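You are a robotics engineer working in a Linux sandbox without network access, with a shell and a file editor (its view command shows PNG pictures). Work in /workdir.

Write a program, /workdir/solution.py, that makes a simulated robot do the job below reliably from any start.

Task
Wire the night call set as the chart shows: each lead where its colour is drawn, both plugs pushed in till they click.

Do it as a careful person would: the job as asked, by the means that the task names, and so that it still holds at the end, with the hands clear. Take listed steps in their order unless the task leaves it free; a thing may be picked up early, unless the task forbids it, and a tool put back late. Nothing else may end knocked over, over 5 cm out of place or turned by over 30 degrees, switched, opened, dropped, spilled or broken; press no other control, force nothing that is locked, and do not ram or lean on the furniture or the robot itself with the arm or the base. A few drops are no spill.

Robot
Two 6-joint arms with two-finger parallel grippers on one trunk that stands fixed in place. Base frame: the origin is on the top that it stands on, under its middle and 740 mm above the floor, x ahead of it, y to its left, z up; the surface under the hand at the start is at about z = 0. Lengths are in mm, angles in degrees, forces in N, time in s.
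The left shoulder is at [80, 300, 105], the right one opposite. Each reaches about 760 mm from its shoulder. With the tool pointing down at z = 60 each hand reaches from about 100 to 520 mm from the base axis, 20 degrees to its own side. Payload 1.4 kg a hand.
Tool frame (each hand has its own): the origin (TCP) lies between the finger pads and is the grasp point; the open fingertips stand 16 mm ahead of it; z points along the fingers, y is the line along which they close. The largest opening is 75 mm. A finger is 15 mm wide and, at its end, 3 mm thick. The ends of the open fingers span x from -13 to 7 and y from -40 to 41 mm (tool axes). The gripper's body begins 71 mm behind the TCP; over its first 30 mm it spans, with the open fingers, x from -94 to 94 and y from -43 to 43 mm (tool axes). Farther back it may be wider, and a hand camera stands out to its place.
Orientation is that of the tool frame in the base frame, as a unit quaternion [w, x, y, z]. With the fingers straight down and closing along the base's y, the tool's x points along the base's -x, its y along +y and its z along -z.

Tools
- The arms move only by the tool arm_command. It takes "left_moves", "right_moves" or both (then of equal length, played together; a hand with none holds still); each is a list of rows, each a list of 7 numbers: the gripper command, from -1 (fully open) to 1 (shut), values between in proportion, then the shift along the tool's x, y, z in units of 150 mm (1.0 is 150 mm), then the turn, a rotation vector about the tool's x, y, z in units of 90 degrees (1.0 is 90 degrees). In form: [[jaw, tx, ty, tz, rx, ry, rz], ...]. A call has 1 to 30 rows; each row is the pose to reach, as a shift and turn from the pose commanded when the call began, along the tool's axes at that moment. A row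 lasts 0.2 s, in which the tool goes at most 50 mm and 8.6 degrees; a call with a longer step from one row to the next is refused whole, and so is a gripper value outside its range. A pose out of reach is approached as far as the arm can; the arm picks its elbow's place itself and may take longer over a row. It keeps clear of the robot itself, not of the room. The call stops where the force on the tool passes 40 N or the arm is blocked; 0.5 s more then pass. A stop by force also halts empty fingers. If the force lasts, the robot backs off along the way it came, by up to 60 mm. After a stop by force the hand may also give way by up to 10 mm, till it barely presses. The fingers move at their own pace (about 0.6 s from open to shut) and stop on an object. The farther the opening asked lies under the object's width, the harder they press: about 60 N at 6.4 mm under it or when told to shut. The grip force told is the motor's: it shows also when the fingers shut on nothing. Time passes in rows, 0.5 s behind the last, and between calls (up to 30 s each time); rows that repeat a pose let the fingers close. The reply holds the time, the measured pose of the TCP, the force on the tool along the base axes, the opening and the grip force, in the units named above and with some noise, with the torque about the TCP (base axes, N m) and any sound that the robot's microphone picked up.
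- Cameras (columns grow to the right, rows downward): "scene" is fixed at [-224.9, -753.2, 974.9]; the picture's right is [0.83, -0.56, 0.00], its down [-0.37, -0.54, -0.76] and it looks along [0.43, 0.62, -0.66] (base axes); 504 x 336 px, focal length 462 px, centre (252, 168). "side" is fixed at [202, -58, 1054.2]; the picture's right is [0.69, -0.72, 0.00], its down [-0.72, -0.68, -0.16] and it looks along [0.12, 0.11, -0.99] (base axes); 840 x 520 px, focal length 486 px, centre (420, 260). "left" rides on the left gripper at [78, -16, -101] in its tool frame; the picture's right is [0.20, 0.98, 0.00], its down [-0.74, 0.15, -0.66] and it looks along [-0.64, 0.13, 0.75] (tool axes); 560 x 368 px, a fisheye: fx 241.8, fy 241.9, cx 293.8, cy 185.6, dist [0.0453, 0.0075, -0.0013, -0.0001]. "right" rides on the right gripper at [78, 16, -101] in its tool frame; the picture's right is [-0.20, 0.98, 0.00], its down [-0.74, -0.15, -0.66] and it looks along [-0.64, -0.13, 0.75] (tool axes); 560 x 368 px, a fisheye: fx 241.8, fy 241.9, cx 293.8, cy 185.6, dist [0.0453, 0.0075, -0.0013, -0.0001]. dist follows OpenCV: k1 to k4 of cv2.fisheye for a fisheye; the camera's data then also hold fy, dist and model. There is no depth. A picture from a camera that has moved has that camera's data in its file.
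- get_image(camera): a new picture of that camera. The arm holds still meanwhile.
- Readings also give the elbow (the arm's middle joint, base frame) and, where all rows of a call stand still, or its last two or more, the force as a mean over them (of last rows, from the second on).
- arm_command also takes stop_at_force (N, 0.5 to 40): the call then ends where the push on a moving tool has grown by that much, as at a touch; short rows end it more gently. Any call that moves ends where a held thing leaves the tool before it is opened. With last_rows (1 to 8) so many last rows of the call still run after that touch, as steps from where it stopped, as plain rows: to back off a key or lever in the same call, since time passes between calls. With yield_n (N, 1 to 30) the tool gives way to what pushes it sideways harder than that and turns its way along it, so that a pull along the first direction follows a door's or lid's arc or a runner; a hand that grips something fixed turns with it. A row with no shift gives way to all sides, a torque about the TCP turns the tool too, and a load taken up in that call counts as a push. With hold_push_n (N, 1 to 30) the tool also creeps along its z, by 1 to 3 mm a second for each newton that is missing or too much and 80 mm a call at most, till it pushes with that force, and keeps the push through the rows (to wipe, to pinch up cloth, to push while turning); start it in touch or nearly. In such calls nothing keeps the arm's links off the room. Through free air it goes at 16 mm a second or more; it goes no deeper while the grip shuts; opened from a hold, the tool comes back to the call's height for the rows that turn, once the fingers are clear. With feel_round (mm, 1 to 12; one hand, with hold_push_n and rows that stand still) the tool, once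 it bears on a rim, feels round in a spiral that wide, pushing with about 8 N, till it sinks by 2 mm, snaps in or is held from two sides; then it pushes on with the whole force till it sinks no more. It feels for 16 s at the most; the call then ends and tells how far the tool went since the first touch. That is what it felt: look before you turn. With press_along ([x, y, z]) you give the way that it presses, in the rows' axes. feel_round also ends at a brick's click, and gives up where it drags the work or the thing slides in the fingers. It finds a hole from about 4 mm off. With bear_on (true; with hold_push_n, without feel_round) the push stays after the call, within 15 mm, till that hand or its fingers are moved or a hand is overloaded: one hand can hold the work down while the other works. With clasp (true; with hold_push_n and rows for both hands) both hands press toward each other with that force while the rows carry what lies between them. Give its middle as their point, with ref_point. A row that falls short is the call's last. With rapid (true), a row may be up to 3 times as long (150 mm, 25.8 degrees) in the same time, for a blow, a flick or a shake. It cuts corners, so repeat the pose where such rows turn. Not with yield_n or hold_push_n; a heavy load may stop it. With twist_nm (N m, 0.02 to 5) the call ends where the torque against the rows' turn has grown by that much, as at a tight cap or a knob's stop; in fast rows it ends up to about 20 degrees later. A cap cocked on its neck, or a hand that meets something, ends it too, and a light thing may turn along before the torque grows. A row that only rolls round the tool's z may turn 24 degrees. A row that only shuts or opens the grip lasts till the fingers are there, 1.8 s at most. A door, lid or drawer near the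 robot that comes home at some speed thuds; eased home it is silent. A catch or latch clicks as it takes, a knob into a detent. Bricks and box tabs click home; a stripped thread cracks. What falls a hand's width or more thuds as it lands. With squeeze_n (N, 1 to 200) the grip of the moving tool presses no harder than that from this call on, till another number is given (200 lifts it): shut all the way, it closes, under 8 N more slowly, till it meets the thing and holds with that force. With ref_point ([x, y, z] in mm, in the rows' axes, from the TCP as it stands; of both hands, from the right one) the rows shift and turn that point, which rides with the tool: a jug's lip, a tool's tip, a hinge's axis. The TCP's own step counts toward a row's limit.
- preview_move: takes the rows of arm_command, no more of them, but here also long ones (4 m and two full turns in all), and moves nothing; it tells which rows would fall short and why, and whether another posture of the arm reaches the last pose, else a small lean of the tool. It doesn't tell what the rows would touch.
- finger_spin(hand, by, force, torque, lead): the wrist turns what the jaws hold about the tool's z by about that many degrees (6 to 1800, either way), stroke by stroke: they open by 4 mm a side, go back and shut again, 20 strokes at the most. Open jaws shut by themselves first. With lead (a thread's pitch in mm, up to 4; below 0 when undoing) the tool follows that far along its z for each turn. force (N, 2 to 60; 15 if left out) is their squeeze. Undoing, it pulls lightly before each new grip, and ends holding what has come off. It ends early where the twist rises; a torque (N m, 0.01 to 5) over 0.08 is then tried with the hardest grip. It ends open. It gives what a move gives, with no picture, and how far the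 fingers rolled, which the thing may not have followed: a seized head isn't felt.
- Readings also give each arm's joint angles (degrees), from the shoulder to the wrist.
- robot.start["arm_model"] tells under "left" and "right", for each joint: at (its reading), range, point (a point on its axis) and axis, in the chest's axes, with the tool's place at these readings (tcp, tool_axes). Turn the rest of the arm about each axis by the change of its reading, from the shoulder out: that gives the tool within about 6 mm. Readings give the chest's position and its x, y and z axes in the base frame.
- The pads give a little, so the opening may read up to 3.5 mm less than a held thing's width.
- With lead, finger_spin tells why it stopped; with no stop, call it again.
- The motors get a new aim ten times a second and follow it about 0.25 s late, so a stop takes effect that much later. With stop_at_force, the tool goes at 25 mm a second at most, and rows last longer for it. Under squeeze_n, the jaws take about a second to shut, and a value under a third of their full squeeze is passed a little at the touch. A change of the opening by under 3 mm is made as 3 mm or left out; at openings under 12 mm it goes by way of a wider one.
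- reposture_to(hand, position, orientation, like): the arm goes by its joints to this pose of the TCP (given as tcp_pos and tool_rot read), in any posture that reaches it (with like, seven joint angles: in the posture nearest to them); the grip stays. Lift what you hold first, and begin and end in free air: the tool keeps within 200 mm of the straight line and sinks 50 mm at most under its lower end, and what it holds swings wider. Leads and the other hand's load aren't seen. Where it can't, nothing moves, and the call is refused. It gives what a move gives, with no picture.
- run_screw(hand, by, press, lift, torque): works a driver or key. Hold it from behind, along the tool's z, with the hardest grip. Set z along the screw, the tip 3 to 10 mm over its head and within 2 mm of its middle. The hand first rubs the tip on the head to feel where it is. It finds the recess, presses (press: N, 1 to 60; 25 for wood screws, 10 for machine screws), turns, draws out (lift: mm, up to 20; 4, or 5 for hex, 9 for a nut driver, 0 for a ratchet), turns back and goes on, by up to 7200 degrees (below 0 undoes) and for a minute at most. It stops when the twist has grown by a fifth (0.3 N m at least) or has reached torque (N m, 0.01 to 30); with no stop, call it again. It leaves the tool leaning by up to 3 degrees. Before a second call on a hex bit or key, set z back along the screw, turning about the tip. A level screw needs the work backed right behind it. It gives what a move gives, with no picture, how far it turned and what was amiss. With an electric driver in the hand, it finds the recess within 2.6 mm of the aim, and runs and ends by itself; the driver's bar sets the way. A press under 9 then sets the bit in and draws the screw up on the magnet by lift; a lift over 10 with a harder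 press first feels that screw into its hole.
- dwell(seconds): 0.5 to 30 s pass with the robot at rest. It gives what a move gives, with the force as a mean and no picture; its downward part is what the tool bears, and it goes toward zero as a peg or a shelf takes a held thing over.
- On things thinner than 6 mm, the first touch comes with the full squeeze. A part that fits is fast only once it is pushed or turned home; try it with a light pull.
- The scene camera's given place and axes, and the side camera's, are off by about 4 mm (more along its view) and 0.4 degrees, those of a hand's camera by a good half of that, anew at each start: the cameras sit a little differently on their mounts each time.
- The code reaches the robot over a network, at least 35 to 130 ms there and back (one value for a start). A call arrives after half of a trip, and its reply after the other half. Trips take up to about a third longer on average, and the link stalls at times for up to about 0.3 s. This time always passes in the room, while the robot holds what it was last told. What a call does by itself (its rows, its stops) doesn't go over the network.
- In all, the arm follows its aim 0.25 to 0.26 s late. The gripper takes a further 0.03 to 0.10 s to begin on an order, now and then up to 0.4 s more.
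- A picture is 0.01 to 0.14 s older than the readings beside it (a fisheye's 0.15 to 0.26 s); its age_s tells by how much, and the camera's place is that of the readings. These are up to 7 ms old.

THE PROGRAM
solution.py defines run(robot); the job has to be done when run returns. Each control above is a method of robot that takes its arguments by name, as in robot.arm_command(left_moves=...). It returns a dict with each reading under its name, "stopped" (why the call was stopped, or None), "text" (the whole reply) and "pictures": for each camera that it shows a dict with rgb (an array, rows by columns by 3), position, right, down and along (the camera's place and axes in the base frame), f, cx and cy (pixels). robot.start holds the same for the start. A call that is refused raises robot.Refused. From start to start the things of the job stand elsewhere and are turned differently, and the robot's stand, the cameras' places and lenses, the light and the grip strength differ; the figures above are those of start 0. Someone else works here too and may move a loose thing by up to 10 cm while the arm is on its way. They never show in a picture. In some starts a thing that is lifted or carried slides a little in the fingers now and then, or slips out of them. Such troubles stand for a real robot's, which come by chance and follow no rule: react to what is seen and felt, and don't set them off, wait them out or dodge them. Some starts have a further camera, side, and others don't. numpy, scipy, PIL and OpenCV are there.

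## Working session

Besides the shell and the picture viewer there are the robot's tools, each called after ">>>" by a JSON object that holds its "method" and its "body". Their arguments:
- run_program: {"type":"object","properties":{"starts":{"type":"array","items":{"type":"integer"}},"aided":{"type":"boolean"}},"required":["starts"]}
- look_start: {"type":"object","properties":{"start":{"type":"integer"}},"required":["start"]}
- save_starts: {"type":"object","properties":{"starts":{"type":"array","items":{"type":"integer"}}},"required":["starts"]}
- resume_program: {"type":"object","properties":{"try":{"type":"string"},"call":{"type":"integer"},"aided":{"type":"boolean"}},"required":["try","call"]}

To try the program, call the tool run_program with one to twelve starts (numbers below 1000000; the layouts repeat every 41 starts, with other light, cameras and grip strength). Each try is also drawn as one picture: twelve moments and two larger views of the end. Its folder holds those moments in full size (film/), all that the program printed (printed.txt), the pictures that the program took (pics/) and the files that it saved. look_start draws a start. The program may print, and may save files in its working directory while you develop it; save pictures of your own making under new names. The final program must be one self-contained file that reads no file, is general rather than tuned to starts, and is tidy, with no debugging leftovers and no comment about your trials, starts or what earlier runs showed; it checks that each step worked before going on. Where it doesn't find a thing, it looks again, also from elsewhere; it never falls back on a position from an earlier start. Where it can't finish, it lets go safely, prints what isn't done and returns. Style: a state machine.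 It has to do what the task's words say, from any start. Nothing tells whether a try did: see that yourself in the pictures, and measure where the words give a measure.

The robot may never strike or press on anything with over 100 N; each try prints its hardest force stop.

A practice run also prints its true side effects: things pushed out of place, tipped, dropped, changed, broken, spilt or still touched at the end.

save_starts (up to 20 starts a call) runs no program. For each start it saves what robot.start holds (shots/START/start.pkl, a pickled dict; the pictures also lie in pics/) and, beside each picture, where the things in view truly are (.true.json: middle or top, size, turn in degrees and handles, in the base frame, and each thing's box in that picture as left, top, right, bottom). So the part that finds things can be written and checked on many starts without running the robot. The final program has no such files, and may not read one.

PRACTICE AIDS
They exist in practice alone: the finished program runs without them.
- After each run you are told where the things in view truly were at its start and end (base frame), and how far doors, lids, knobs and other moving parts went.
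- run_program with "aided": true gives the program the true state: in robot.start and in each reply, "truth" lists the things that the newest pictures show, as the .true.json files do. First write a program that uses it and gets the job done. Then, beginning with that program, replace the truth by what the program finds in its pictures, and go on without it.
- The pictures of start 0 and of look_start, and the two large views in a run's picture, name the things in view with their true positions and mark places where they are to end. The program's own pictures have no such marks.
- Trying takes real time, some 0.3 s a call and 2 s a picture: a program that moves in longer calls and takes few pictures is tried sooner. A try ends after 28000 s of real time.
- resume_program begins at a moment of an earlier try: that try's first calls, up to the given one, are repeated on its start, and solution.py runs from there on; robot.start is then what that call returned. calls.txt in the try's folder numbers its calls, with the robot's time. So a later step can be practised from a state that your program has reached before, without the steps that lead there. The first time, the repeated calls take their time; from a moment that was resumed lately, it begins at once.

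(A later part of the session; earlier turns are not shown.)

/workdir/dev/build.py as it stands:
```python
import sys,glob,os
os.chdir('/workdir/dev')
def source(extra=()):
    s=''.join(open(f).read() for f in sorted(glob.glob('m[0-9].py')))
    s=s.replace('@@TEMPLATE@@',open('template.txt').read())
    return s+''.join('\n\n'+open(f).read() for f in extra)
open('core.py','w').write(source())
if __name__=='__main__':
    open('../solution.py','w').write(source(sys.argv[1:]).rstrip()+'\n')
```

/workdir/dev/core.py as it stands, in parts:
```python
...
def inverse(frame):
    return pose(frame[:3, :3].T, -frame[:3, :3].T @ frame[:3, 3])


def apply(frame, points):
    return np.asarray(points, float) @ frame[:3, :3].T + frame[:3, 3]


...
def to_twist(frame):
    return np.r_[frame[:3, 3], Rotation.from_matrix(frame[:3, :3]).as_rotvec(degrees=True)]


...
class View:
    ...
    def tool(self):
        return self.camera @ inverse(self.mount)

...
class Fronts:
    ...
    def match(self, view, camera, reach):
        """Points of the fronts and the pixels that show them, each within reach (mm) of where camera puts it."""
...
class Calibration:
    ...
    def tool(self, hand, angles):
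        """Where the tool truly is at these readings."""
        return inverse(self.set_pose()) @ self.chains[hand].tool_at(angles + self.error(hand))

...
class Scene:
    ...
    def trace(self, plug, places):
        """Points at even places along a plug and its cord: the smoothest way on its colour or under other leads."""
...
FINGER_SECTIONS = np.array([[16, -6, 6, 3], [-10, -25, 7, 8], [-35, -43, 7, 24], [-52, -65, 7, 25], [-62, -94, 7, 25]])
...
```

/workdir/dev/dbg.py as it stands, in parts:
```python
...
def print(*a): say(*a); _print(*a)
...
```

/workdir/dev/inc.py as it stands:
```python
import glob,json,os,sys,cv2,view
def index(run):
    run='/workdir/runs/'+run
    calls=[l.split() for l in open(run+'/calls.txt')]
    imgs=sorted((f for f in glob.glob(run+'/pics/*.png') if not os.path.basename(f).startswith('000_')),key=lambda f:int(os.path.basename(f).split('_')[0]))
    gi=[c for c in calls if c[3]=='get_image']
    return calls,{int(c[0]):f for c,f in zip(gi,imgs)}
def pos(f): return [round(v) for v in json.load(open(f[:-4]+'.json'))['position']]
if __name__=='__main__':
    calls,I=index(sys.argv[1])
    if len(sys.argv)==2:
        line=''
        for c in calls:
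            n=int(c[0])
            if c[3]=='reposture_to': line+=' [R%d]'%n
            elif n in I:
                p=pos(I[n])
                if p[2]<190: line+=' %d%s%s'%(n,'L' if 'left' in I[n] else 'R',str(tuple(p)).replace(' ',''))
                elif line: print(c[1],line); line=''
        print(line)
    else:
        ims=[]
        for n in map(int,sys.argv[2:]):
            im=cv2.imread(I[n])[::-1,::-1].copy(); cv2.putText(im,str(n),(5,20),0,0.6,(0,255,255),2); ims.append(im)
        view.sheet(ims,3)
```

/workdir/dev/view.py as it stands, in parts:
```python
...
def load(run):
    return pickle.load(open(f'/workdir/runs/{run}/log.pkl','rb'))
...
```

>>> {"method": "run_program", "body": {"starts": [12342,12468,12594,12678,12888,13056,13182,13434]}}

```text
start 12342: the program ran to its end; ended at 1064 s after 790 calls; force stops 1, the hardest at 40 N; side effects: none; picture: runs/041_start12342/film.png
truly, at the start (base frame, mm): black lead middle [304.0, -88.0, 2.0]; black plug middle [412.0, -41.0, 6.0], turned -83.0 degrees; black plug middle [420.0, -109.0, 6.0], turned -83.0 degrees; blue lead middle [210.0, -52.0, 4.0]; blue plug middle [337.0, -36.0, 8.0], turned -98.0 degrees; blue plug middle [326.0, -104.0, 8.0], turned -98.0 degrees; red lead middle [240.0, 150.0, 3.0]; red plug middle [351.0, 212.0, 8.0], turned -77.0 degrees; red plug middle [367.0, 145.0, 8.0], turned -77.0 degrees; green lead middle [254.0, 367.0, 2.0]; green plug middle [371.0, 395.0, 6.0], turned -93.0 degrees; green plug middle [367.0, 327.0, 6.0], turned -93.0 degrees; yellow lead middle [303.0, -230.0, 2.0]; yellow plug middle [417.0, -192.0, 6.0], turned -88.0 degrees; yellow plug middle [420.0, -260.0, 6.0], turned -88.0 degrees
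truly, at the end (base frame, mm): black lead middle [387.0, 246.0, 33.0]; black plug middle [460.0, 365.0, 43.0], turned 92.0 degrees; black plug middle [460.0, 125.0, 42.0], turned 88.0 degrees; blue lead middle [350.0, 211.0, 21.0]; blue plug middle [470.0, 260.0, 42.0], turned -90.0 degrees; blue plug middle [470.0, 168.0, 42.0], turned -90.0 degrees; red lead middle [350.0, -9.0, 19.0]; red plug middle [469.0, 36.0, 42.0], turned -90.0 degrees; red plug middle [470.0, -55.0, 42.0], turned -90.0 degrees; green lead middle [361.0, -32.0, 25.0]; green plug middle [462.0, 80.0, 42.0], turned -90.0 degrees; green plug middle [462.0, -139.0, 42.0], turned -90.0 degrees; yellow lead middle [350.0, -215.0, 25.0]; yellow plug middle [462.0, -181.0, 42.0], turned -90.0 degrees; yellow plug middle [462.0, -265.0, 42.0], turned -90.0 degrees
trouble in lift: the fingers are shut on 13.4 mm
trouble in carry: the fingers are shut on 13.4 mm
trouble in lift: the fingers are shut on 0.0 mm
trouble in set_down: the fingers are shut on 0.0 mm
All five leads are wired as the chart shows.
FILLED [0, 1, 2, 3, 4, 5, 6, 7, 8, 9] troubles 4 rounds 17

start 12468: the program ran to its end; ended at 1153 s after 851 calls; force stops 0; side effects: none; picture: runs/041_start12468/film.png
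truly, at the start (base frame, mm): black lead middle [209.0, -23.0, 5.0]; black plug middle [325.0, -7.0, 6.0], turned -101.0 degrees; black plug middle [311.0, -74.0, 6.0], turned -101.0 degrees; blue lead middle [108.0, -114.0, 3.0]; blue plug middle [221.0, -54.0, 8.0], turned -78.0 degrees; blue plug middle [235.0, -121.0, 8.0], turned -78.0 degrees; red lead middle [227.0, 74.0, 3.0]; red plug middle [330.0, 149.0, 8.0], turned -69.0 degrees; red plug middle [355.0, 86.0, 8.0], turned -69.0 degrees; green lead middle [210.0, 309.0, 2.0]; green plug middle [330.0, 299.0, 6.0], turned -112.0 degrees; green plug middle [305.0, 235.0, 6.0], turned -112.0 degrees; yellow lead middle [245.0, -283.0, 2.0]; yellow plug middle [365.0, -289.0, 6.0], turned -109.0 degrees; yellow plug middle [343.0, -353.0, 6.0], turned -109.0 degrees
truly, at the end (base frame, mm): black lead middle [315.0, 142.0, 27.0]; black plug middle [410.0, 265.0, 42.0], turned -90.0 degrees; black plug middle [410.0, 24.0, 42.0], turned -90.0 degrees; blue lead middle [300.0, 110.0, 23.0]; blue plug middle [420.0, 160.0, 42.0], turned -90.0 degrees; blue plug middle [420.0, 68.0, 42.0], turned -90.0 degrees; red lead middle [300.0, -104.0, 23.0]; red plug middle [420.0, -64.0, 42.0], turned -90.0 degrees; red plug middle [420.0, -155.0, 42.0], turned -90.0 degrees; green lead middle [311.0, -130.0, 28.0]; green plug middle [412.0, -20.0, 42.0], turned -90.0 degrees; green plug middle [412.0, -239.0, 42.0], turned -91.0 degrees; yellow lead middle [299.0, -322.0, 24.0]; yellow plug middle [412.0, -281.0, 42.0], turned -90.0 degrees; yellow plug middle [412.0, -365.0, 42.0], turned -90.0 degrees
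trouble in lift: the fingers are shut on 13.6 mm
trouble in lay_down: the way is out of reach
trouble in lay_down: the way is out of reach
trouble in set_down: the fingers are shut on 13.8 mm
trouble in lift: the fingers are shut on 0.0 mm
trouble in set_down: the fingers are shut on 0.0 mm
All five leads are wired as the chart shows.
FILLED [0, 1, 2, 3, 4, 5, 6, 7, 8, 9] troubles 6 rounds 19

start 12594: the program ran to its end; ended at 1158 s after 901 calls; force stops 2, the hardest at 40 N; side effects: none; picture: runs/041_start12594/film.png
truly, at the start (base frame, mm): black lead middle [267.0, 34.0, 5.0]; black plug middle [378.0, 43.0, 6.0], turned -101.0 degrees; black plug middle [376.0, -22.0, 6.0], turned -103.0 degrees; blue lead middle [256.0, -69.0, 3.0]; blue plug middle [382.0, -90.0, 8.0], turned -115.0 degrees; blue plug middle [353.0, -152.0, 8.0], turned -115.0 degrees; red lead middle [225.0, 118.0, 3.0]; red plug middle [328.0, 200.0, 8.0], turned -67.0 degrees; red plug middle [345.0, 137.0, 8.0], turned -62.0 degrees; green lead middle [194.0, 264.0, 2.0]; green plug middle [283.0, 344.0, 6.0], turned -64.0 degrees; green plug middle [313.0, 283.0, 6.0], turned -64.0 degrees; yellow lead middle [279.0, -307.0, 2.0]; yellow plug middle [386.0, -253.0, 6.0], turned -80.0 degrees; yellow plug middle [398.0, -320.0, 6.0], turned -80.0 degrees
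truly, at the end (base frame, mm): black lead middle [366.0, 243.0, 25.0]; black plug middle [460.0, 364.0, 42.0], turned -89.0 degrees; black plug middle [460.0, 124.0, 42.0], turned -90.0 degrees; blue lead middle [350.0, 210.0, 20.0]; blue plug middle [470.0, 260.0, 42.0], turned -90.0 degrees; blue plug middle [470.0, 168.0, 42.0], turned -90.0 degrees; red lead middle [350.0, -8.0, 19.0]; red plug middle [470.0, 36.0, 42.0], turned -90.0 degrees; red plug middle [470.0, -55.0, 42.0], turned -90.0 degrees; green lead middle [361.0, -31.0, 25.0]; green plug middle [462.0, 80.0, 42.0], turned -90.0 degrees; green plug middle [462.0, -139.0, 42.0], turned -90.0 degrees; yellow lead middle [350.0, -215.0, 25.0]; yellow plug middle [462.0, -181.0, 42.0], turned -90.0 degrees; yellow plug middle [462.0, -265.0, 42.0], turned -91.0 degrees
trouble in set_down: the fingers are shut on 0.0 mm
trouble in carry: the fingers are shut on 0.0 mm
trouble in lift: the fingers are shut on 13.7 mm
trouble in reach_down: the left hand is held back
trouble in withdraw: the plug doesn't click
trouble in lift: the fingers are shut on 13.6 mm
All five leads are wired as the chart shows.
FILLED [0, 1, 2, 3, 4, 5, 6, 7, 8, 9] troubles 6 rounds 19

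start 12678: the program ran to its end; ended at 1151 s after 820 calls; force stops 1, the hardest at 40 N; side effects: none; picture: runs/041_start12678/film.png
truly, at the start (base frame, mm): black lead middle [227.0, 106.0, 2.0]; black plug middle [337.0, 146.0, 6.0], turned -87.0 degrees; black plug middle [341.0, 78.0, 6.0], turned -87.0 degrees; blue lead middle [292.0, -64.0, 3.0]; blue plug middle [391.0, 14.0, 8.0], turned -64.0 degrees; blue plug middle [420.0, -47.0, 8.0], turned -64.0 degrees; red lead middle [216.0, 250.0, 3.0]; red plug middle [340.0, 280.0, 8.0], turned -92.0 degrees; red plug middle [338.0, 212.0, 8.0], turned -92.0 degrees; green lead middle [275.0, 373.0, 2.0]; green plug middle [377.0, 436.0, 6.0], turned -75.0 degrees; green plug middle [394.0, 370.0, 6.0], turned -75.0 degrees; yellow lead middle [226.0, -163.0, 2.0]; yellow plug middle [329.0, -101.0, 6.0], turned -76.0 degrees; yellow plug middle [346.0, -167.0, 6.0], turned -76.0 degrees
truly, at the end (base frame, mm): black lead middle [372.0, 296.0, 37.0]; black plug middle [460.0, 414.0, 42.0], turned 92.0 degrees; black plug middle [460.0, 174.0, 42.0], turned 89.0 degrees; blue lead middle [350.0, 265.0, 23.0]; blue plug middle [470.0, 310.0, 42.0], turned -90.0 degrees; blue plug middle [470.0, 218.0, 42.0], turned -90.0 degrees; red lead middle [350.0, 41.0, 19.0]; red plug middle [470.0, 86.0, 42.0], turned -90.0 degrees; red plug middle [470.0, -5.0, 42.0], turned -90.0 degrees; green lead middle [362.0, 17.0, 24.0]; green plug middle [462.0, 130.0, 42.0], turned -90.0 degrees; green plug middle [462.0, -89.0, 42.0], turned -90.0 degrees; yellow lead middle [349.0, -170.0, 25.0]; yellow plug middle [462.0, -131.0, 42.0], turned -91.0 degrees; yellow plug middle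 [462.0, -215.0, 42.0], turned -90.0 degrees
trouble in set_down: the fingers are shut on 13.3 mm
trouble in lift: the fingers are shut on 0.0 mm
trouble in lift: the fingers are shut on 10.6 mm
trouble in lift: the fingers are shut on 0.0 mm
All five leads are wired as the chart shows.
FILLED [0, 1, 2, 3, 4, 5, 6, 7, 8, 9] troubles 4 rounds 18

start 12888: the program ran to its end; ended at 1020 s after 780 calls; force stops 0; side effects: none; picture: runs/041_start12888/film.png
truly, at the start (base frame, mm): black lead middle [265.0, 108.0, 2.0]; black plug middle [382.0, 104.0, 6.0], turned -109.0 degrees; black plug middle [360.0, 39.0, 6.0], turned -109.0 degrees; blue lead middle [156.0, -23.0, 3.0]; blue plug middle [272.0, 32.0, 8.0], turned -80.0 degrees; blue plug middle [283.0, -35.0, 8.0], turned -80.0 degrees; red lead middle [209.0, 208.0, 3.0]; red plug middle [322.0, 267.0, 8.0], turned -78.0 degrees; red plug middle [336.0, 201.0, 8.0], turned -78.0 degrees; green lead middle [220.0, 319.0, 2.0]; green plug middle [315.0, 391.0, 6.0], turned -70.0 degrees; green plug middle [339.0, 327.0, 6.0], turned -70.0 degrees; yellow lead middle [152.0, -151.0, 2.0]; yellow plug middle [271.0, -138.0, 6.0], turned -101.0 degrees; yellow plug middle [259.0, -205.0, 6.0], turned -101.0 degrees
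truly, at the end (base frame, mm): black lead middle [364.0, 298.0, 46.0]; black plug middle [460.0, 415.0, 43.0], turned -88.0 degrees; black plug middle [460.0, 175.0, 42.0], turned -92.0 degrees; blue lead middle [362.0, 286.0, 37.0]; blue plug middle [470.0, 310.0, 42.0], turned -90.0 degrees; blue plug middle [470.0, 218.0, 42.0], turned -90.0 degrees; red lead middle [350.0, 39.0, 21.0]; red plug middle [470.0, 86.0, 42.0], turned -90.0 degrees; red plug middle [470.0, -5.0, 42.0], turned -90.0 degrees; green lead middle [361.0, 19.0, 32.0]; green plug middle [462.0, -89.0, 42.0], turned 90.0 degrees; green plug middle [462.0, 130.0, 42.0], turned 90.0 degrees; yellow lead middle [349.0, -171.0, 24.0]; yellow plug middle [462.0, -131.0, 42.0], turned -91.0 degrees; yellow plug middle [462.0, -215.0, 42.0], turned -90.0 degrees
trouble in lift: the fingers are shut on 13.3 mm
trouble in carry: the fingers are shut on 10.9 mm
trouble in lift: the fingers are shut on 0.0 mm
trouble in lift: the fingers are shut on 0.0 mm
All five leads are wired as the chart shows.
FILLED [0, 1, 2, 3, 4, 5, 6, 7, 8, 9] troubles 4 rounds 17

start 13056: the program ran to its end; ended at 1017 s after 743 calls; force stops 0; side effects: none; picture: runs/041_start13056/film.png
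truly, at the start (base frame, mm): black lead middle [260.0, 29.0, 2.0]; black plug middle [364.0, 84.0, 6.0], turned -79.0 degrees; black plug middle [377.0, 17.0, 6.0], turned -79.0 degrees; blue lead middle [277.0, -89.0, 3.0]; blue plug middle [398.0, -49.0, 8.0], turned -87.0 degrees; blue plug middle [401.0, -117.0, 8.0], turned -88.0 degrees; red lead middle [287.0, 143.0, 3.0]; red plug middle [400.0, 203.0, 8.0], turned -78.0 degrees; red plug middle [415.0, 137.0, 8.0], turned -78.0 degrees; green lead middle [302.0, 351.0, 2.0]; green plug middle [418.0, 320.0, 6.0], turned -122.0 degrees; green plug middle [382.0, 262.0, 6.0], turned -122.0 degrees; yellow lead middle [314.0, -275.0, 2.0]; yellow plug middle [432.0, -249.0, 6.0], turned -94.0 degrees; yellow plug middle [427.0, -317.0, 6.0], turned -94.0 degrees
truly, at the end (base frame, mm): black lead middle [365.0, 243.0, 28.0]; black plug middle [460.0, 365.0, 43.0], turned -88.0 degrees; black plug middle [460.0, 125.0, 42.0], turned -91.0 degrees; blue lead middle [350.0, 211.0, 22.0]; blue plug middle [470.0, 260.0, 42.0], turned -90.0 degrees; blue plug middle [470.0, 168.0, 42.0], turned -90.0 degrees; red lead middle [350.0, -7.0, 19.0]; red plug middle [470.0, 36.0, 42.0], turned -90.0 degrees; red plug middle [470.0, -55.0, 42.0], turned -90.0 degrees; green lead middle [362.0, -32.0, 24.0]; green plug middle [462.0, 80.0, 42.0], turned -90.0 degrees; green plug middle [462.0, -139.0, 42.0], turned -90.0 degrees; yellow lead middle [349.0, -221.0, 24.0]; yellow plug middle [462.0, -181.0, 42.0], turned -90.0 degrees; yellow plug middle [462.0, -265.0, 42.0], turned -90.0 degrees
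trouble in lift: the fingers are shut on 10.8 mm
trouble in lift: the fingers are shut on 10.8 mm
trouble in lift: the fingers are shut on 0.0 mm
trouble in set_down: the fingers are shut on 0.0 mm
All five leads are wired as the chart shows.
FILLED [0, 1, 2, 3, 4, 5, 6, 7, 8, 9] troubles 4 rounds 16

start 13182: the program ran to its end; ended at 1041 s after 777 calls; force stops 0; side effects: none; picture: runs/041_start13182/film.png
truly, at the start (base frame, mm): black lead middle [317.0, 139.0, 2.0]; black plug middle [392.0, 229.0, 6.0], turned -57.0 degrees; black plug middle [430.0, 172.0, 6.0], turned -57.0 degrees; blue lead middle [183.0, 73.0, 3.0]; blue plug middle [310.0, 65.0, 8.0], turned -106.0 degrees; blue plug middle [288.0, 2.0, 8.0], turned -109.0 degrees; red lead middle [206.0, 318.0, 4.0]; red plug middle [329.0, 301.0, 8.0], turned -113.0 degrees; red plug middle [309.0, 241.0, 8.0], turned -113.0 degrees; green lead middle [287.0, 368.0, 2.0]; green plug middle [392.0, 427.0, 6.0], turned -77.0 degrees; green plug middle [407.0, 361.0, 6.0], turned -77.0 degrees; yellow lead middle [243.0, -169.0, 2.0]; yellow plug middle [320.0, -77.0, 6.0], turned -56.0 degrees; yellow plug middle [358.0, -133.0, 6.0], turned -56.0 degrees
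truly, at the end (base frame, mm): black lead middle [365.0, 340.0, 25.0]; black plug middle [460.0, 464.0, 42.0], turned -89.0 degrees; black plug middle [460.0, 224.0, 42.0], turned -91.0 degrees; blue lead middle [351.0, 304.0, 22.0]; blue plug middle [470.0, 360.0, 42.0], turned -90.0 degrees; blue plug middle [470.0, 268.0, 42.0], turned -90.0 degrees; red lead middle [350.0, 86.0, 21.0]; red plug middle [470.0, 136.0, 42.0], turned -90.0 degrees; red plug middle [470.0, 45.0, 42.0], turned -90.0 degrees; green lead middle [361.0, 69.0, 27.0]; green plug middle [462.0, 180.0, 42.0], turned -90.0 degrees; green plug middle [462.0, -39.0, 42.0], turned -90.0 degrees; yellow lead middle [349.0, -122.0, 24.0]; yellow plug middle [462.0, -81.0, 42.0], turned -89.0 degrees; yellow plug middle [462.0, -165.0, 42.0], turned -90.0 degrees
trouble in set_down: the fingers are shut on 10.8 mm
trouble in lift: the fingers are shut on 13.4 mm
trouble in set_down: the fingers are shut on 0.0 mm
trouble in lift: the fingers are shut on 0.0 mm
All five leads are wired as the chart shows.
FILLED [0, 1, 2, 3, 4, 5, 6, 7, 8, 9] troubles 4 rounds 17

start 13434: the program ran to its end; ended at 926 s after 701 calls; force stops 0; side effects: none; picture: runs/041_start13434/film.png
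truly, at the start (base frame, mm): black lead middle [262.0, 73.0, 2.0]; black plug middle [377.0, 98.0, 6.0], turned -95.0 degrees; black plug middle [372.0, 30.0, 6.0], turned -95.0 degrees; blue lead middle [238.0, -75.0, 3.0]; blue plug middle [354.0, -22.0, 8.0], turned -81.0 degrees; blue plug middle [365.0, -90.0, 8.0], turned -81.0 degrees; red lead middle [236.0, 225.0, 3.0]; red plug middle [337.0, 304.0, 8.0], turned -68.0 degrees; red plug middle [363.0, 241.0, 8.0], turned -68.0 degrees; green lead middle [239.0, 372.0, 2.0]; green plug middle [340.0, 437.0, 6.0], turned -74.0 degrees; green plug middle [359.0, 372.0, 6.0], turned -74.0 degrees; yellow lead middle [201.0, -216.0, 2.0]; yellow plug middle [282.0, -128.0, 6.0], turned -59.0 degrees; yellow plug middle [317.0, -186.0, 6.0], turned -59.0 degrees
truly, at the end (base frame, mm): black lead middle [315.0, 291.0, 26.0]; black plug middle [410.0, 415.0, 42.0], turned -89.0 degrees; black plug middle [410.0, 175.0, 42.0], turned -91.0 degrees; blue lead middle [300.0, 255.0, 22.0]; blue plug middle [420.0, 310.0, 42.0], turned -90.0 degrees; blue plug middle [420.0, 218.0, 42.0], turned -90.0 degrees; red lead middle [300.0, 36.0, 21.0]; red plug middle [420.0, 86.0, 42.0], turned -90.0 degrees; red plug middle [420.0, -5.0, 42.0], turned -90.0 degrees; green lead middle [311.0, 19.0, 28.0]; green plug middle [412.0, 130.0, 42.0], turned -89.0 degrees; green plug middle [412.0, -89.0, 42.0], turned -91.0 degrees; yellow lead middle [299.0, -171.0, 25.0]; yellow plug middle [412.0, -131.0, 42.0], turned -91.0 degrees; yellow plug middle [412.0, -215.0, 42.0], turned -90.0 degrees
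trouble in set_down: the fingers are shut on 14.0 mm
trouble in set_down: the fingers are shut on 0.0 mm
trouble in lift: the fingers are shut on 14.0 mm
trouble in set_down: the fingers are shut on 0.0 mm
All five leads are wired as the chart shows.
FILLED [0, 1, 2, 3, 4, 5, 6, 7, 8, 9] troubles 4 rounds 15
```

```bash
cd /workdir/dev; python3 build.py; cd ../runs; for s in 12342 12678; do echo == $s; grep -n -B5 -A4 "stopped" 041_start$s/trace.txt | cut -c1-200; done; echo == 12594; grep -n -B4 -A3 "stopped\|held back" 041_start12594/trace.txt | cut -c1-200; echo == 12468;  grep -n -B9 -A3 "out of reach" 041_start12468/trace.txt | cut -c1-200; grep -h "heard" 041_*/trace.txt | sort | uniq -c
```

```text
== 12342
95-#275 t389 cpu0.0 release: 
96-#277 t404 cpu4.6 survey: bla(-63,-91,5 f0.99) bla(-56,-158,6 f0.98) gre(-109,277,-3 f0.99) gre(-109,346,-3 f0.99) red(-103,-384,-3 f0.98) red(-94,-455,-7 f0.98) yel(-59,-310,2 f0.97) yel(-61,-242,1
97-#292 t404 cpu2.1 choose: left green(-109,277,-4) behind 0 turned 0 skew 0 way 0 -> (-112,431,12) other (-127,498,12)
98-#292 t411 cpu0.4 approach: [-109.6  277.4] yaw -3.4 fit 0.99 way 0 under {}
99-#294 t416 cpu0.1 reach_down: 
100:     !! stopped in row 2 (left hand): the force on the tool passed its limit at 40 N (the readings are from after the stop); the commanded pose is now the measured one
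101-#298 t419 cpu0.1 grip: held [-1.4  0.  -0.5  0.   0.   0. ] w 10.7 roll None sag [ 0.1 -0.  -0.1 -0.1  0.   0. ]
102-#303 t430 cpu0.1 lift: 
103-#311 t438 cpu0.2 set_down: 
104-#313 t444 cpu0.0 lay_down: 
== 12678
70-#184 t278 cpu0.0 release: 
71-#186 t294 cpu4.8 survey: bla(-139,47,3 f0.98) bla(-135,-22,2 f0.98) gre(-100,335,15 f0.98) gre(-82,269,14 f0.98) red(-136,430,24 f0.99) red(-128,497,12 f0.99) yel(-131,-267,14 f0.98) yel(-148,-201,
72-#201 t294 cpu2.7 choose: left green(-82,269,15) behind 0 turned 0 skew 0 way 0 -> (-105,554,24) other (-134,615,24)
73-#201 t302 cpu0.4 approach: [-82.5 269.8] yaw 14.6 fit 0.98 way 0 under {}
74-#203 t307 cpu0.1 reach_down: 
75:     !! stopped in row 1 (left hand): the force on the tool passed its limit at 40 N (the readings are from after the stop); the commanded pose is now the measured one
76-#207 t311 cpu0.1 grip: held [-0.5  0.  -1.   0.   0.2  0. ] w 10.6 roll None sag [ 0.1 -0.1 -0.2  0.2  0.1 -0.1]
77-     !! heard: thud
78-!! INJECTED slip in lift [-181.6  254.8  248.2]
79-#212 t327 cpu0.1 lift: 
== 12594
59-#213 t326 cpu5.5 survey: bla(-106,329,0 f0.99) bla(-141,356,53 f0.93) blu(-206,166,-35 f0.99) blu(-140,199,-35 f0.99) gre(-141,481,22 f0.98) gre(-116,428,16 f0.98) red(-132,-505,-30 f0.98) red(-131
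60-#228 t326 cpu2.2 choose: left blue(-206,166,-36) behind 0 turned 0 skew 0 way 0 -> SOCKET 2 other (-85,255,0)
61-#228 t336 cpu0.4 approach: [-203.8  166.5] yaw -36.6 fit 0.98 way 0 under {}
62-#232 t340 cpu0.0 reach_down: 
63:trouble in reach_down: the left hand is held back
64-#237 t340 cpu0.0 recover: 
65-#237 t342 cpu0.0 release: 
66-#239 t357 cpu5.3 survey: bla(-106,329,0 f0.98) bla(-141,356,53 f0.94) blu(-205,166,-35 f0.99) blu(-140,199,-35 f0.99) gre(-141,481,22 f0.99) gre(-116,428,16 f0.98) red(-132,-504,-30 f0.98) red(-131
--
156-     lean 10.0 16 -> 7.0 askew [-0.   1.9  1.3] e 20.6 Fx -21 
157-     lean 10.0 19 -> 7.1 askew [-0.   0.6  0.2] e 23.6 Fx -20 
158-     lean 10.0 21 -> 7.4 askew [-0.   0.5  0.5] e 25.9 Fx -24 
159-     lean 10.0 21 -> 7.1 askew [ 0.   0.3 -0.2] e 26.8 Fx -23 
160:     !! stopped in row 7 (left hand): the force on the tool passed its limit at 40 N (the readings are from after the stop); the commanded pose is now the measured one
161-#442 t615 cpu0.1 press: 
162-     look withdraw marks 22 tip [6.  0.4 0.8] turn [-29.6   0.5  -0.9] []
163-     lean 1.0 -3 -> 4.5 askew [ 0.  -0.2 -1. ] e 3.5 Fx 6 
--
180-     lean 10.0 16 -> 7.4 askew [-0.   1.7  1.4] e 20.5 Fx -23 
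181-     lean 10.0 19 -> 7.4 askew [-0.   0.3  0.2] e 23.3 Fx -24 
182-     lean 10.0 21 -> 7.3 askew [-0.   0.   0.1] e 25.0 Fx -20 
183-     lean 10.0 21 -> 7.2 askew [-0.   0.4  0.1] e 26.3 Fx -26 
184:     !! stopped in row 7 (left hand): the force on the tool passed its limit at 40 N (the readings are from after the stop); the commanded pose is now the measured one
185-#473 t651 cpu0.1 press: 
186-     look withdraw marks 22 tip [6.1 0.5 0.9] turn [-29.8   0.5  -0.8] []
187-     lean 1.1 -3 -> 4.6 askew [ 0.   0.1 -0.9] e 2.9 Fx 7 
== 12468
22-#97 t147 cpu1.7 choose: right blue(-199,-72,12) behind 0 turned 0 skew 0 way 0 -> SOCKET 2 other (-110,210,0)
23-#97 t154 cpu0.4 approach: [-199.   -71.9] yaw 12.6 fit 0.98 way 0 under {}
24-#99 t159 cpu0.1 reach_down: 
25-#103 t160 cpu0.1 grip: held [-0.5  0.  -1.8  0.   0.2  0. ] w 14.0 roll 38 sag [-0.2 -0.1  0.1 -0.4  0.  -0.3]
26-!! INJECTED false zero in lift
27-#105 t172 cpu0.1 lift: 
28-trouble in lift: the fingers are shut on 13.6 mm
29-#113 t173 cpu0.0 recover: 
30-#114 t173 cpu0.0 lay_down: 
31:trouble in lay_down: the way is out of reach
32-#114 t174 cpu0.0 recover: 
33-#115 t174 cpu0.0 lay_down: 
34:trouble in lay_down: the way is out of reach
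35-#115 t176 cpu0.0 recover: 
36-#116 t186 cpu0.1 lay_down: 
37-#123 t188 cpu0.0 release: 
     14      !! heard: thud
      1      !! heard: thud, thud
```

```bash
cd /workdir/runs; sed -n 135,235p 041_start12594/trace.txt | cut -c1-170
```

```text
#394 t545 cpu0.0 press: 
#397 t548 cpu0.0 release: 
#399 t562 cpu4.1 survey: bla(-129,100,-50 f0.90) gre(-141,481,22 f0.99) gre(-116,428,15 f0.98) red(-130,-543,-12 f0.99) red(-132,-505,-29 f0.98) yel(-91,-303,9 f0.98) yel
#414 t562 cpu1.4 choose: left black(-129,100,-50) behind 0 turned 0 skew 0 way 17 -> SOCKET 3 other 
#414 t569 cpu0.4 approach: [-128.4  100. ] yaw -51.2 fit 0.89 way 13 under {'blue': (4, 112)}
#416 t573 cpu0.1 reach_down: 
#420 t575 cpu0.1 grip: held [-5.4  0.  -2.5  0.   1.2  0. ] w 10.6 roll -30 sag [-0.1  0.   0.  -0.3 -0.1 -0.1]
#422 t577 cpu0.0 lift: 
#424 t581 cpu0.1 carry: 
     look inspect marks 22 tip [-1.3 12.5 -0.1] turn [-30.    0.1  -0.2] []
#427 t586 cpu0.1 inspect: held [-4.   0.  -2.2  0.  -2.2  0. ] w 10.6 roll -30 sag [-0.1  0.1 -0.2 -0.2 -0.1  0. ]
     look align marks 21 tip [-3.5 -1.4  0.7] turn [-29.8  -0.1  -0.2] []
     look align marks 21 tip [-5.3  0.7  0.8] turn [-30.3  -0.    0. ] []
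     look align marks 22 tip [-4.9  1.5 -0.2] turn [-29.7  -0.1   0.2] []
     look align marks 21 tip [-4.2  0.8 -0. ] turn [-30.2   0.1  -0. ] []
#431 t595 cpu0.3 align: 
     lean -1.0 1 -> 0.7 askew [ 0.  -0.2 -0.2] e 0.8 Fx -6 
     lean 0.0 7 -> 2.7 askew [ 0.  -0.4  0.2] e 7.4 Fx -9 
     lean 5.0 10 -> 7.7 askew [ 0.  -0.7  0.3] e 10.4 Fx -15 
#439 t598 cpu0.0 enter: 
     lean 10.0 13 -> 7.6 askew [ 0.  -0.2  0.6] e 14.3 Fx -24 
     lean 10.0 16 -> 7.0 askew [-0.   1.9  1.3] e 20.6 Fx -21 
     lean 10.0 19 -> 7.1 askew [-0.   0.6  0.2] e 23.6 Fx -20 
     lean 10.0 21 -> 7.4 askew [-0.   0.5  0.5] e 25.9 Fx -24 
     lean 10.0 21 -> 7.1 askew [ 0.   0.3 -0.2] e 26.8 Fx -23 
     !! stopped in row 7 (left hand): the force on the tool passed its limit at 40 N (the readings are from after the stop); the commanded pose is now the measured one
#442 t615 cpu0.1 press: 
     look withdraw marks 22 tip [6.  0.4 0.8] turn [-29.6   0.5  -0.9] []
     lean 1.0 -3 -> 4.5 askew [ 0.  -0.2 -1. ] e 3.5 Fx 6 
     lean -0.5 -6 -> 3.9 askew [ 0.  -0.3 -0.8] e 7.2 Fx 8 
     lean -1.1 -9 -> -0.9 askew [ 0.   0.7 -0.8] e 9.7 Fx 8 
     lean -5.9 -9 -> -59.4 askew [ 0.  12.9 -3.1] e 0.9 Fx 4 
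     lean -12.0 0 -> -17.5 askew [ 0.  2. -1.] e 0.9 Fx -0 
#454 t620 cpu0.1 withdraw: 
     look inspect marks 20 tip [-0.  14.1  1.9] turn [-30.3  -0.   -0. ] []
#460 t624 cpu0.1 inspect: held [-4.   0.  -2.2  0.  -2.2  0. ] w 10.6 roll -30 sag [-0.1  0.1 -0.2 -0.2 -0.1  0. ]
     look align marks 21 tip [-3.1  1.  -0.1] turn [-30.1  -0.1   0.2] []
     look align marks 23 tip [-4.8 -0.3  1. ] turn [-30.1  -0.2  -0.1] []
     look align marks 21 tip [-4.3  0.2 -0.3] turn [-29.8   0.1  -0.2] []
#464 t631 cpu0.3 align: 
     lean -1.0 1 -> 0.4 askew [ 0.  -0.2 -0. ] e 1.1 Fx -4 
     lean 0.0 7 -> 3.7 askew [ 0.  -0.5  0.3] e 7.4 Fx -4 
     lean 5.0 10 -> 5.8 askew [ 0.  -0.4  0.4] e 10.7 Fx -19 
#470 t635 cpu0.0 enter: 
     lean 10.0 13 -> 7.7 askew [-0.   0.2  1. ] e 14.9 Fx -28 
     lean 10.0 16 -> 7.4 askew [-0.   1.7  1.4] e 20.5 Fx -23 
     lean 10.0 19 -> 7.4 askew [-0.   0.3  0.2] e 23.3 Fx -24 
     lean 10.0 21 -> 7.3 askew [-0.   0.   0.1] e 25.0 Fx -20 
     lean 10.0 21 -> 7.2 askew [-0.   0.4  0.1] e 26.3 Fx -26 
     !! stopped in row 7 (left hand): the force on the tool passed its limit at 40 N (the readings are from after the stop); the commanded pose is now the measured one
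#473 t651 cpu0.1 press: 
     look withdraw marks 22 tip [6.1 0.5 0.9] turn [-29.8   0.5  -0.8] []
     lean 1.1 -3 -> 4.6 askew [ 0.   0.1 -0.9] e 2.9 Fx 7 
     lean -0.4 -6 -> 4.1 askew [ 0.  -0.2 -0.7] e 7.2 Fx 5 
     lean -0.9 -9 -> 2.5 askew [ 0.  -0.  -0.7] e 10.7 Fx 9 
     lean -2.5 -12 -> -73.7 askew [ 0.  15.7 -4.3] e 1.5 Fx 1 
     lean -12.0 0 -> -18.2 askew [ 0.   2.3 -0.9] e 0.9 Fx -2 
#485 t656 cpu0.1 withdraw: 
trouble in withdraw: the plug doesn't click
#491 t657 cpu0.1 recover: 
#492 t664 cpu0.0 lay_down: 
#497 t666 cpu0.0 release: 
#499 t680 cpu4.6 survey: bla(-114,48,-42 f0.98) gre(-141,481,22 f0.98) gre(-116,428,16 f0.98) red(-130,-542,-13 f0.99) red(-132,-504,-30 f0.98) yel(-91,-303,9 f0.98) yel(
#514 t680 cpu1.6 choose: left black(-114,48,-42) behind 0 turned 0 skew 0 way 0 -> SOCKET 3 other 
#514 t688 cpu0.4 approach: [-114.5   48.5] yaw -40.6 fit 0.96 way 0 under {'blue': (88, 160)}
#516 t692 cpu0.2 reach_down: 
#520 t693 cpu0.1 grip: held [-0.9  0.  -1.   0.   0.2  0. ] w 11.1 roll -30 sag [ 0.  -0.   0.1 -0.3  0.   0.1]
#522 t696 cpu0.0 lift: 
#524 t699 cpu0.1 carry: 
     look inspect marks 21 tip [-0.2 13.6  0.7] turn [-30.3  -0.2   0.1] []
#527 t704 cpu0.1 inspect: held [-0.6  0.   0.9  0.   5.4  0. ] w 11.1 roll -30 sag [-0.  -0.  -0.1 -0.1 -0.1  0.2]
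     look align marks 23 tip [-4.3  0.2 -0.6] turn [-30.1  -0.2   0.2] []
#531 t706 cpu0.1 align: 
     lean -1.0 1 -> 0.4 askew [-0.   0.   0.2] e 0.9 Fx -0 
     lean 0.0 7 -> 2.5 askew [ 0.  -0.   0.3] e 7.1 Fx -8 
     lean 5.0 10 -> 7.0 askew [ 0.  -0.3  0.3] e 9.7 Fx -15 
#533 t710 cpu0.0 enter: 
     lean 10.0 13 -> 10.0 askew [ 0.  -0.1  0.4] e 13.1 Fx -23 CLICK
     lean 10.0 16 -> 10.0 askew [ 0.  -0.1  0.3] e 16.3 Fx -22 CLICK
     lean 9.0 0 -> 9.0 askew [ 0.   0.3 -0.4] e 0.4 Fx -5 CLICK
#536 t714 cpu0.0 press: 
#539 t717 cpu0.0 release: 
#541 t731 cpu4.3 survey: gre(-141,482,22 f0.98) gre(-116,428,16 f0.98) red(-130,-542,-12 f0.99) red(-132,-504,-29 f0.98) yel(-91,-303,9 f0.98) yel(-79,-370,10 f0.98) mark
#556 t731 cpu1.6 choose: right red(-130,-542,-13) behind 0 turned 0 skew 0 way 0 -> SOCKET 6 other (-110,-13,0)
#556 t738 cpu0.4 approach: [-126.5 -546.2] yaw -12.9 fit 0.98 way 0 under {}
#558 t742 cpu0.0 reach_down: 
#562 t744 cpu0.0 grip: held [ 0.4  0.  -0.6  0.   0.1  0. ] w 14.0 roll 38 sag [ 0.  -0.1  0.  -0.3 -0.1 -0.1]
#564 t755 cpu0.1 lift: 
#572 t764 cpu0.3 set_down: 
#574 t769 cpu0.1 carry: 
     look inspect marks 16 tip [  0.4 -15.5   2.4] turn [38.4 -0.5  0.1] []
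#578 t774 cpu0.1 inspect: held [-0.   0.  -0.2  0.   1.5  0. ] w 13.6 roll 38 sag [-0.  -0.1  0.  -0.6 -0.2  0.1]
     look align marks 15 tip [-4.1 -0.1  1. ] turn [38.5 -0.3  0.1] []
     look align marks 15 tip [-3.7  0.2  1.2] turn [38.2 -0.2  0.1] []
     look align marks 15 tip [-5.2 -0.1  0.9] turn [37.9 -0.1 -0.1] []
#582 t780 cpu0.2 align: 
     lean -1.0 1 -> 1.1 askew [ 0.  -0.2 -0.2] e 1.0 Fx 1 
     lean 0.0 7 -> 2.6 askew [ 0.  -0.3 -0.1] e 6.2 Fx -8 
     lean 5.0 10 -> 11.4 askew [ 0.  -1.2 -0.5] e 7.5 Fx -8 
#588 t784 cpu0.0 enter: 
     lean 16.4 10 -> 19.0 askew [ 0.  -0.7 -0.3] e 8.2 Fx -14 
```

```bash
cd /workdir/runs; python3 - <<'E'
import glob,re,collections
rows=collections.defaultdict(list)
for f in sorted(glob.glob('0[34]*/trace.txt')+glob.glob('029*/trace.txt')):
    cur=None;last=None;mx=0;stop=False
    for l in open(f):
        m=re.search(r'choose: (\w+) (\w+)\(.*SOCKET (\d)',l)
        if m: cur=m.groups()
        if ' align:' in l: last=None; mx=0; stop=False
        m=re.match(r'\s+lean (\S+) (\S+) -> (\S+)',l)
        if m:
            if last is None: mx=max(mx,float(m[2]))
            if 'CLICK' in l and last is None: last=mx
        if 'stopped' in l: stop=True
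        if ' press:' in l and cur: rows[cur[2],cur[1],cur[0]].append(('%d'%last if last is not None else 'X%d'%mx)+('s' if stop else ''))
for k in sorted(rows): print(k,' '.join(rows[k]))
E
```

```text
('0', 'black', 'left') 13 13 13 13 10 X10 10 10 13 13 13 13 10 13 13 10 10 10 13 X10 13 X10 13 X10 13 13 13 13 13 13 10 13 16 13 13
('1', 'blue', 'left') 13 10 10 13 13 X22s 10 13 13 X10 X10 13 X10 X10 13 10 10 16 10 13 10 16 16 16 16 10 10 16 10 16 16 10 10 10 10
('2', 'blue', 'left') 13 16 13 13 13 X10 X10 16 16 13 13 10 10 16 16 13 13 16 10 13 10 13 16 16 13 16 16 10
('2', 'blue', 'right') X10 10 13 10 16
('3', 'black', 'left') 13 13 13 13 13 13 13 13 X10 13 13 13 10 10 13 13 13 13 13 X10 13 10 16 13 13 13 10 13 X21s X21s 13 13 13 13 13 13
('4', 'green', 'left') 13 13 X10 13 13 13 13 13 13 13 13 13 13 13 X10 13 13 13 13 13 13 13 13
('4', 'green', 'right') 13 13 13 13 13 13 16 13
('5', 'red', 'left') 16 13 16 16 13 13 10 16 10 16 10 16 16 10 16 16 16 13 13 13 10
('5', 'red', 'right') X25s 13 13 16 X10 13 10 16 16 10 16 16 10
('6', 'red', 'left') 13 10 16 16 16
('6', 'red', 'right') 10 13 10 13 X11 10 10 16 13 13 10 16 16 13 16 16 X10 X10 10 X10 16 X10 16 16 16 16 16 13 16 16 13 16
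('7', 'green', 'left') 13 13 13 13 13 13 13 13 13 13 13 13 13 13 13 13 X10 13 13 16 13 13 13 13 13
('7', 'green', 'right') 13 13 13 13 13
('8', 'yellow', 'right') 13 13 13 13 13 13 13 13 13 13 13 13 13 13 13 13 13 13 13 13 13 13 13 13 13 13 13 13 13
('9', 'yellow', 'right') 13 13 13 13 13 13 13 13 13 13 13 13 13 13 13 13 13 16 13 X10 13 13 13 13 13 13 13 13 13 13
```

```bash
cd /workdir/dev; python3 inc.py 041_start12594 | sed -n 8,12p; python3 inc.py 041_start12594 415 422 439 455 486 533
```

```text
421.7  256L(213,305,115) 260L(216,307,57) 262L(217,306,57) 276L(277,259,144) 279L(300,260,96) 282L(294,270,91) 284L(295,266,90) 286L(295,268,90)
476.3  314L(238,201,116) 318L(240,202,57) 320L(240,202,57) 325L(277,164,146) 328L(301,163,98) 331L(296,171,98)
550.7  359L(236,355,115) 363L(237,359,57) 365L(237,359,56) 379L(297,367,143) 382L(319,368,96) 385L(317,384,98) 387L(317,381,100) 389L(316,383,98) 391L(316,382,99)
668.6  416L(241,232,115) 420L(246,232,56) 422L(250,232,55) 427L(301,139,144) 430L(325,140,98) 433L(323,129,104) 435L(322,131,105) 437L(322,131,104) 439L(323,131,104) [R453] [R454] 455L(333,132,106) 463L(328,145,106) 466L(324,130,104) 468L(322,130,104) 470L(323,131,104) [R484] [R485] 486L(333,132,106)
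719.4  516L(246,164,116) 520L(244,159,57) 522L(244,159,57) 527L(298,139,146) 530L(322,141,99) 533L(313,119,87)Traceback (most recent call last):
  File "/workdir/dev/inc.py", line 24, in <module>
    im=cv2.imread(I[n])[::-1,::-1].copy(); cv2.putText(im,str(n),(5,20),0,0.6,(0,255,255),2); ims.append(im)
                  ~^^^
KeyError: 415
```

View /tmp/a.png

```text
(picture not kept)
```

```bash
cd /workdir/dev; python3 inc.py 041_start12594 422 455 533; python3 - <<'E'
import pickle,numpy as np,core as C
np.set_printoptions(precision=1,suppress=True,linewidth=200)
L=pickle.load(open('../runs/041_start12594/log.pkl','rb'))['log']
sections = np.linspace(C.FINGER_SECTIONS[:-1], C.FINGER_SECTIONS[1:], 5).reshape(-1, 4)
for n in (455,486):
    m=L[n][3]; tool=m['camera']@C.inverse(m['mount']); opening=m['opening']
    print(n,C.to_twist(tool), 'z axis',tool[:3,2], 'tilt', np.degrees(np.arcsin(tool[0,2])))
    for z,front,back,th in C.FINGER_SECTIONS:
        print(z,[C.apply(tool,[front,s*(opening/2+t),z]) for s in (1,-1) for t in (0,th)])
    print(C.apply(tool,C.BODY))
E
```

```text
455 [-23.3  81.8  54.4  -9.7 144.4 -38.4] z axis [ 0.5 -0.4 -0.7] tilt 31.147336217053834
16 [array([-9.8, 81.1, 42.7]), array([-9.7, 83.7, 41.2]), array([-9.9, 71.9, 47.9]), array([-10. ,  69.2,  49.4])]
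-10 [array([-7. , 96.9, 70.6]), array([ -6.9, 103.8,  66.6]), array([-7.1, 87.7, 75.8]), array([-7.2, 80.7, 79.8])]
-35 [array([ -4.5, 112. ,  97.3]), array([ -4.2, 132.9,  85.5]), array([ -4.6, 102.8, 102.5]), array([ -5. ,  81.9, 114.4])]
-52 [array([  5.5, 124.7, 119.9]), array([  5.9, 146.4, 107.6]), array([  5.4, 115.5, 125.2]), array([  5.1,  93.7, 137.5])]
-62 [array([ 25.2, 136.1, 140.5]), array([ 25.5, 157.8, 128.2]), array([ 25. , 126.9, 145.8]), array([ 24.7, 105.1, 158.1])]
[[-10.7 120.6 216.2]
 [ 24.5  91.5 165.9]
 [ -9.5 200.6 170.8]
 [ 25.7 171.5 120.4]
 [-99.7  95.1 168.9]
 [-64.5  65.9 118.5]
 [-98.5 175.1 123.5]
 [-63.3 145.9  73.1]]
486 [-23.2  81.9  54.6 -10.  144.4 -38.6] z axis [ 0.5 -0.4 -0.7] tilt 31.146519235846004
16 [array([-9.7, 81.1, 42.8]), array([-9.7, 83.7, 41.3]), array([-9.9, 71.9, 48.1]), array([-9.9, 69.3, 49.6])]
-10 [array([-6.9, 97. , 70.7]), array([ -6.9, 104. ,  66.7]), array([-7. , 87.8, 76. ]), array([-7.1, 80.9, 79.9])]
-35 [array([ -4.5, 112.2,  97.4]), array([ -4.2, 133.1,  85.4]), array([ -4.6, 103. , 102.6]), array([ -4.8,  82.2, 114.5])]
-52 [array([  5.6, 125. , 119.9]), array([  5.8, 146.7, 107.5]), array([  5.5, 115.8, 125.2]), array([  5.2,  94.1, 137.6])]
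-62 [array([ 25.2, 136.6, 140.5]), array([ 25.5, 158.3, 128. ]), array([ 25.1, 127.4, 145.7]), array([ 24.8, 105.7, 158.1])]
[[-10.5 121.2 216.3]
 [ 24.7  92.  165.9]
 [ -9.5 201.1 170.6]
 [ 25.6 171.9 120.2]
 [-99.5  95.3 169.1]
 [-64.3  66.1 118.8]
 [-98.5 175.2 123.4]
 [-63.4 146.   73.1]]
```

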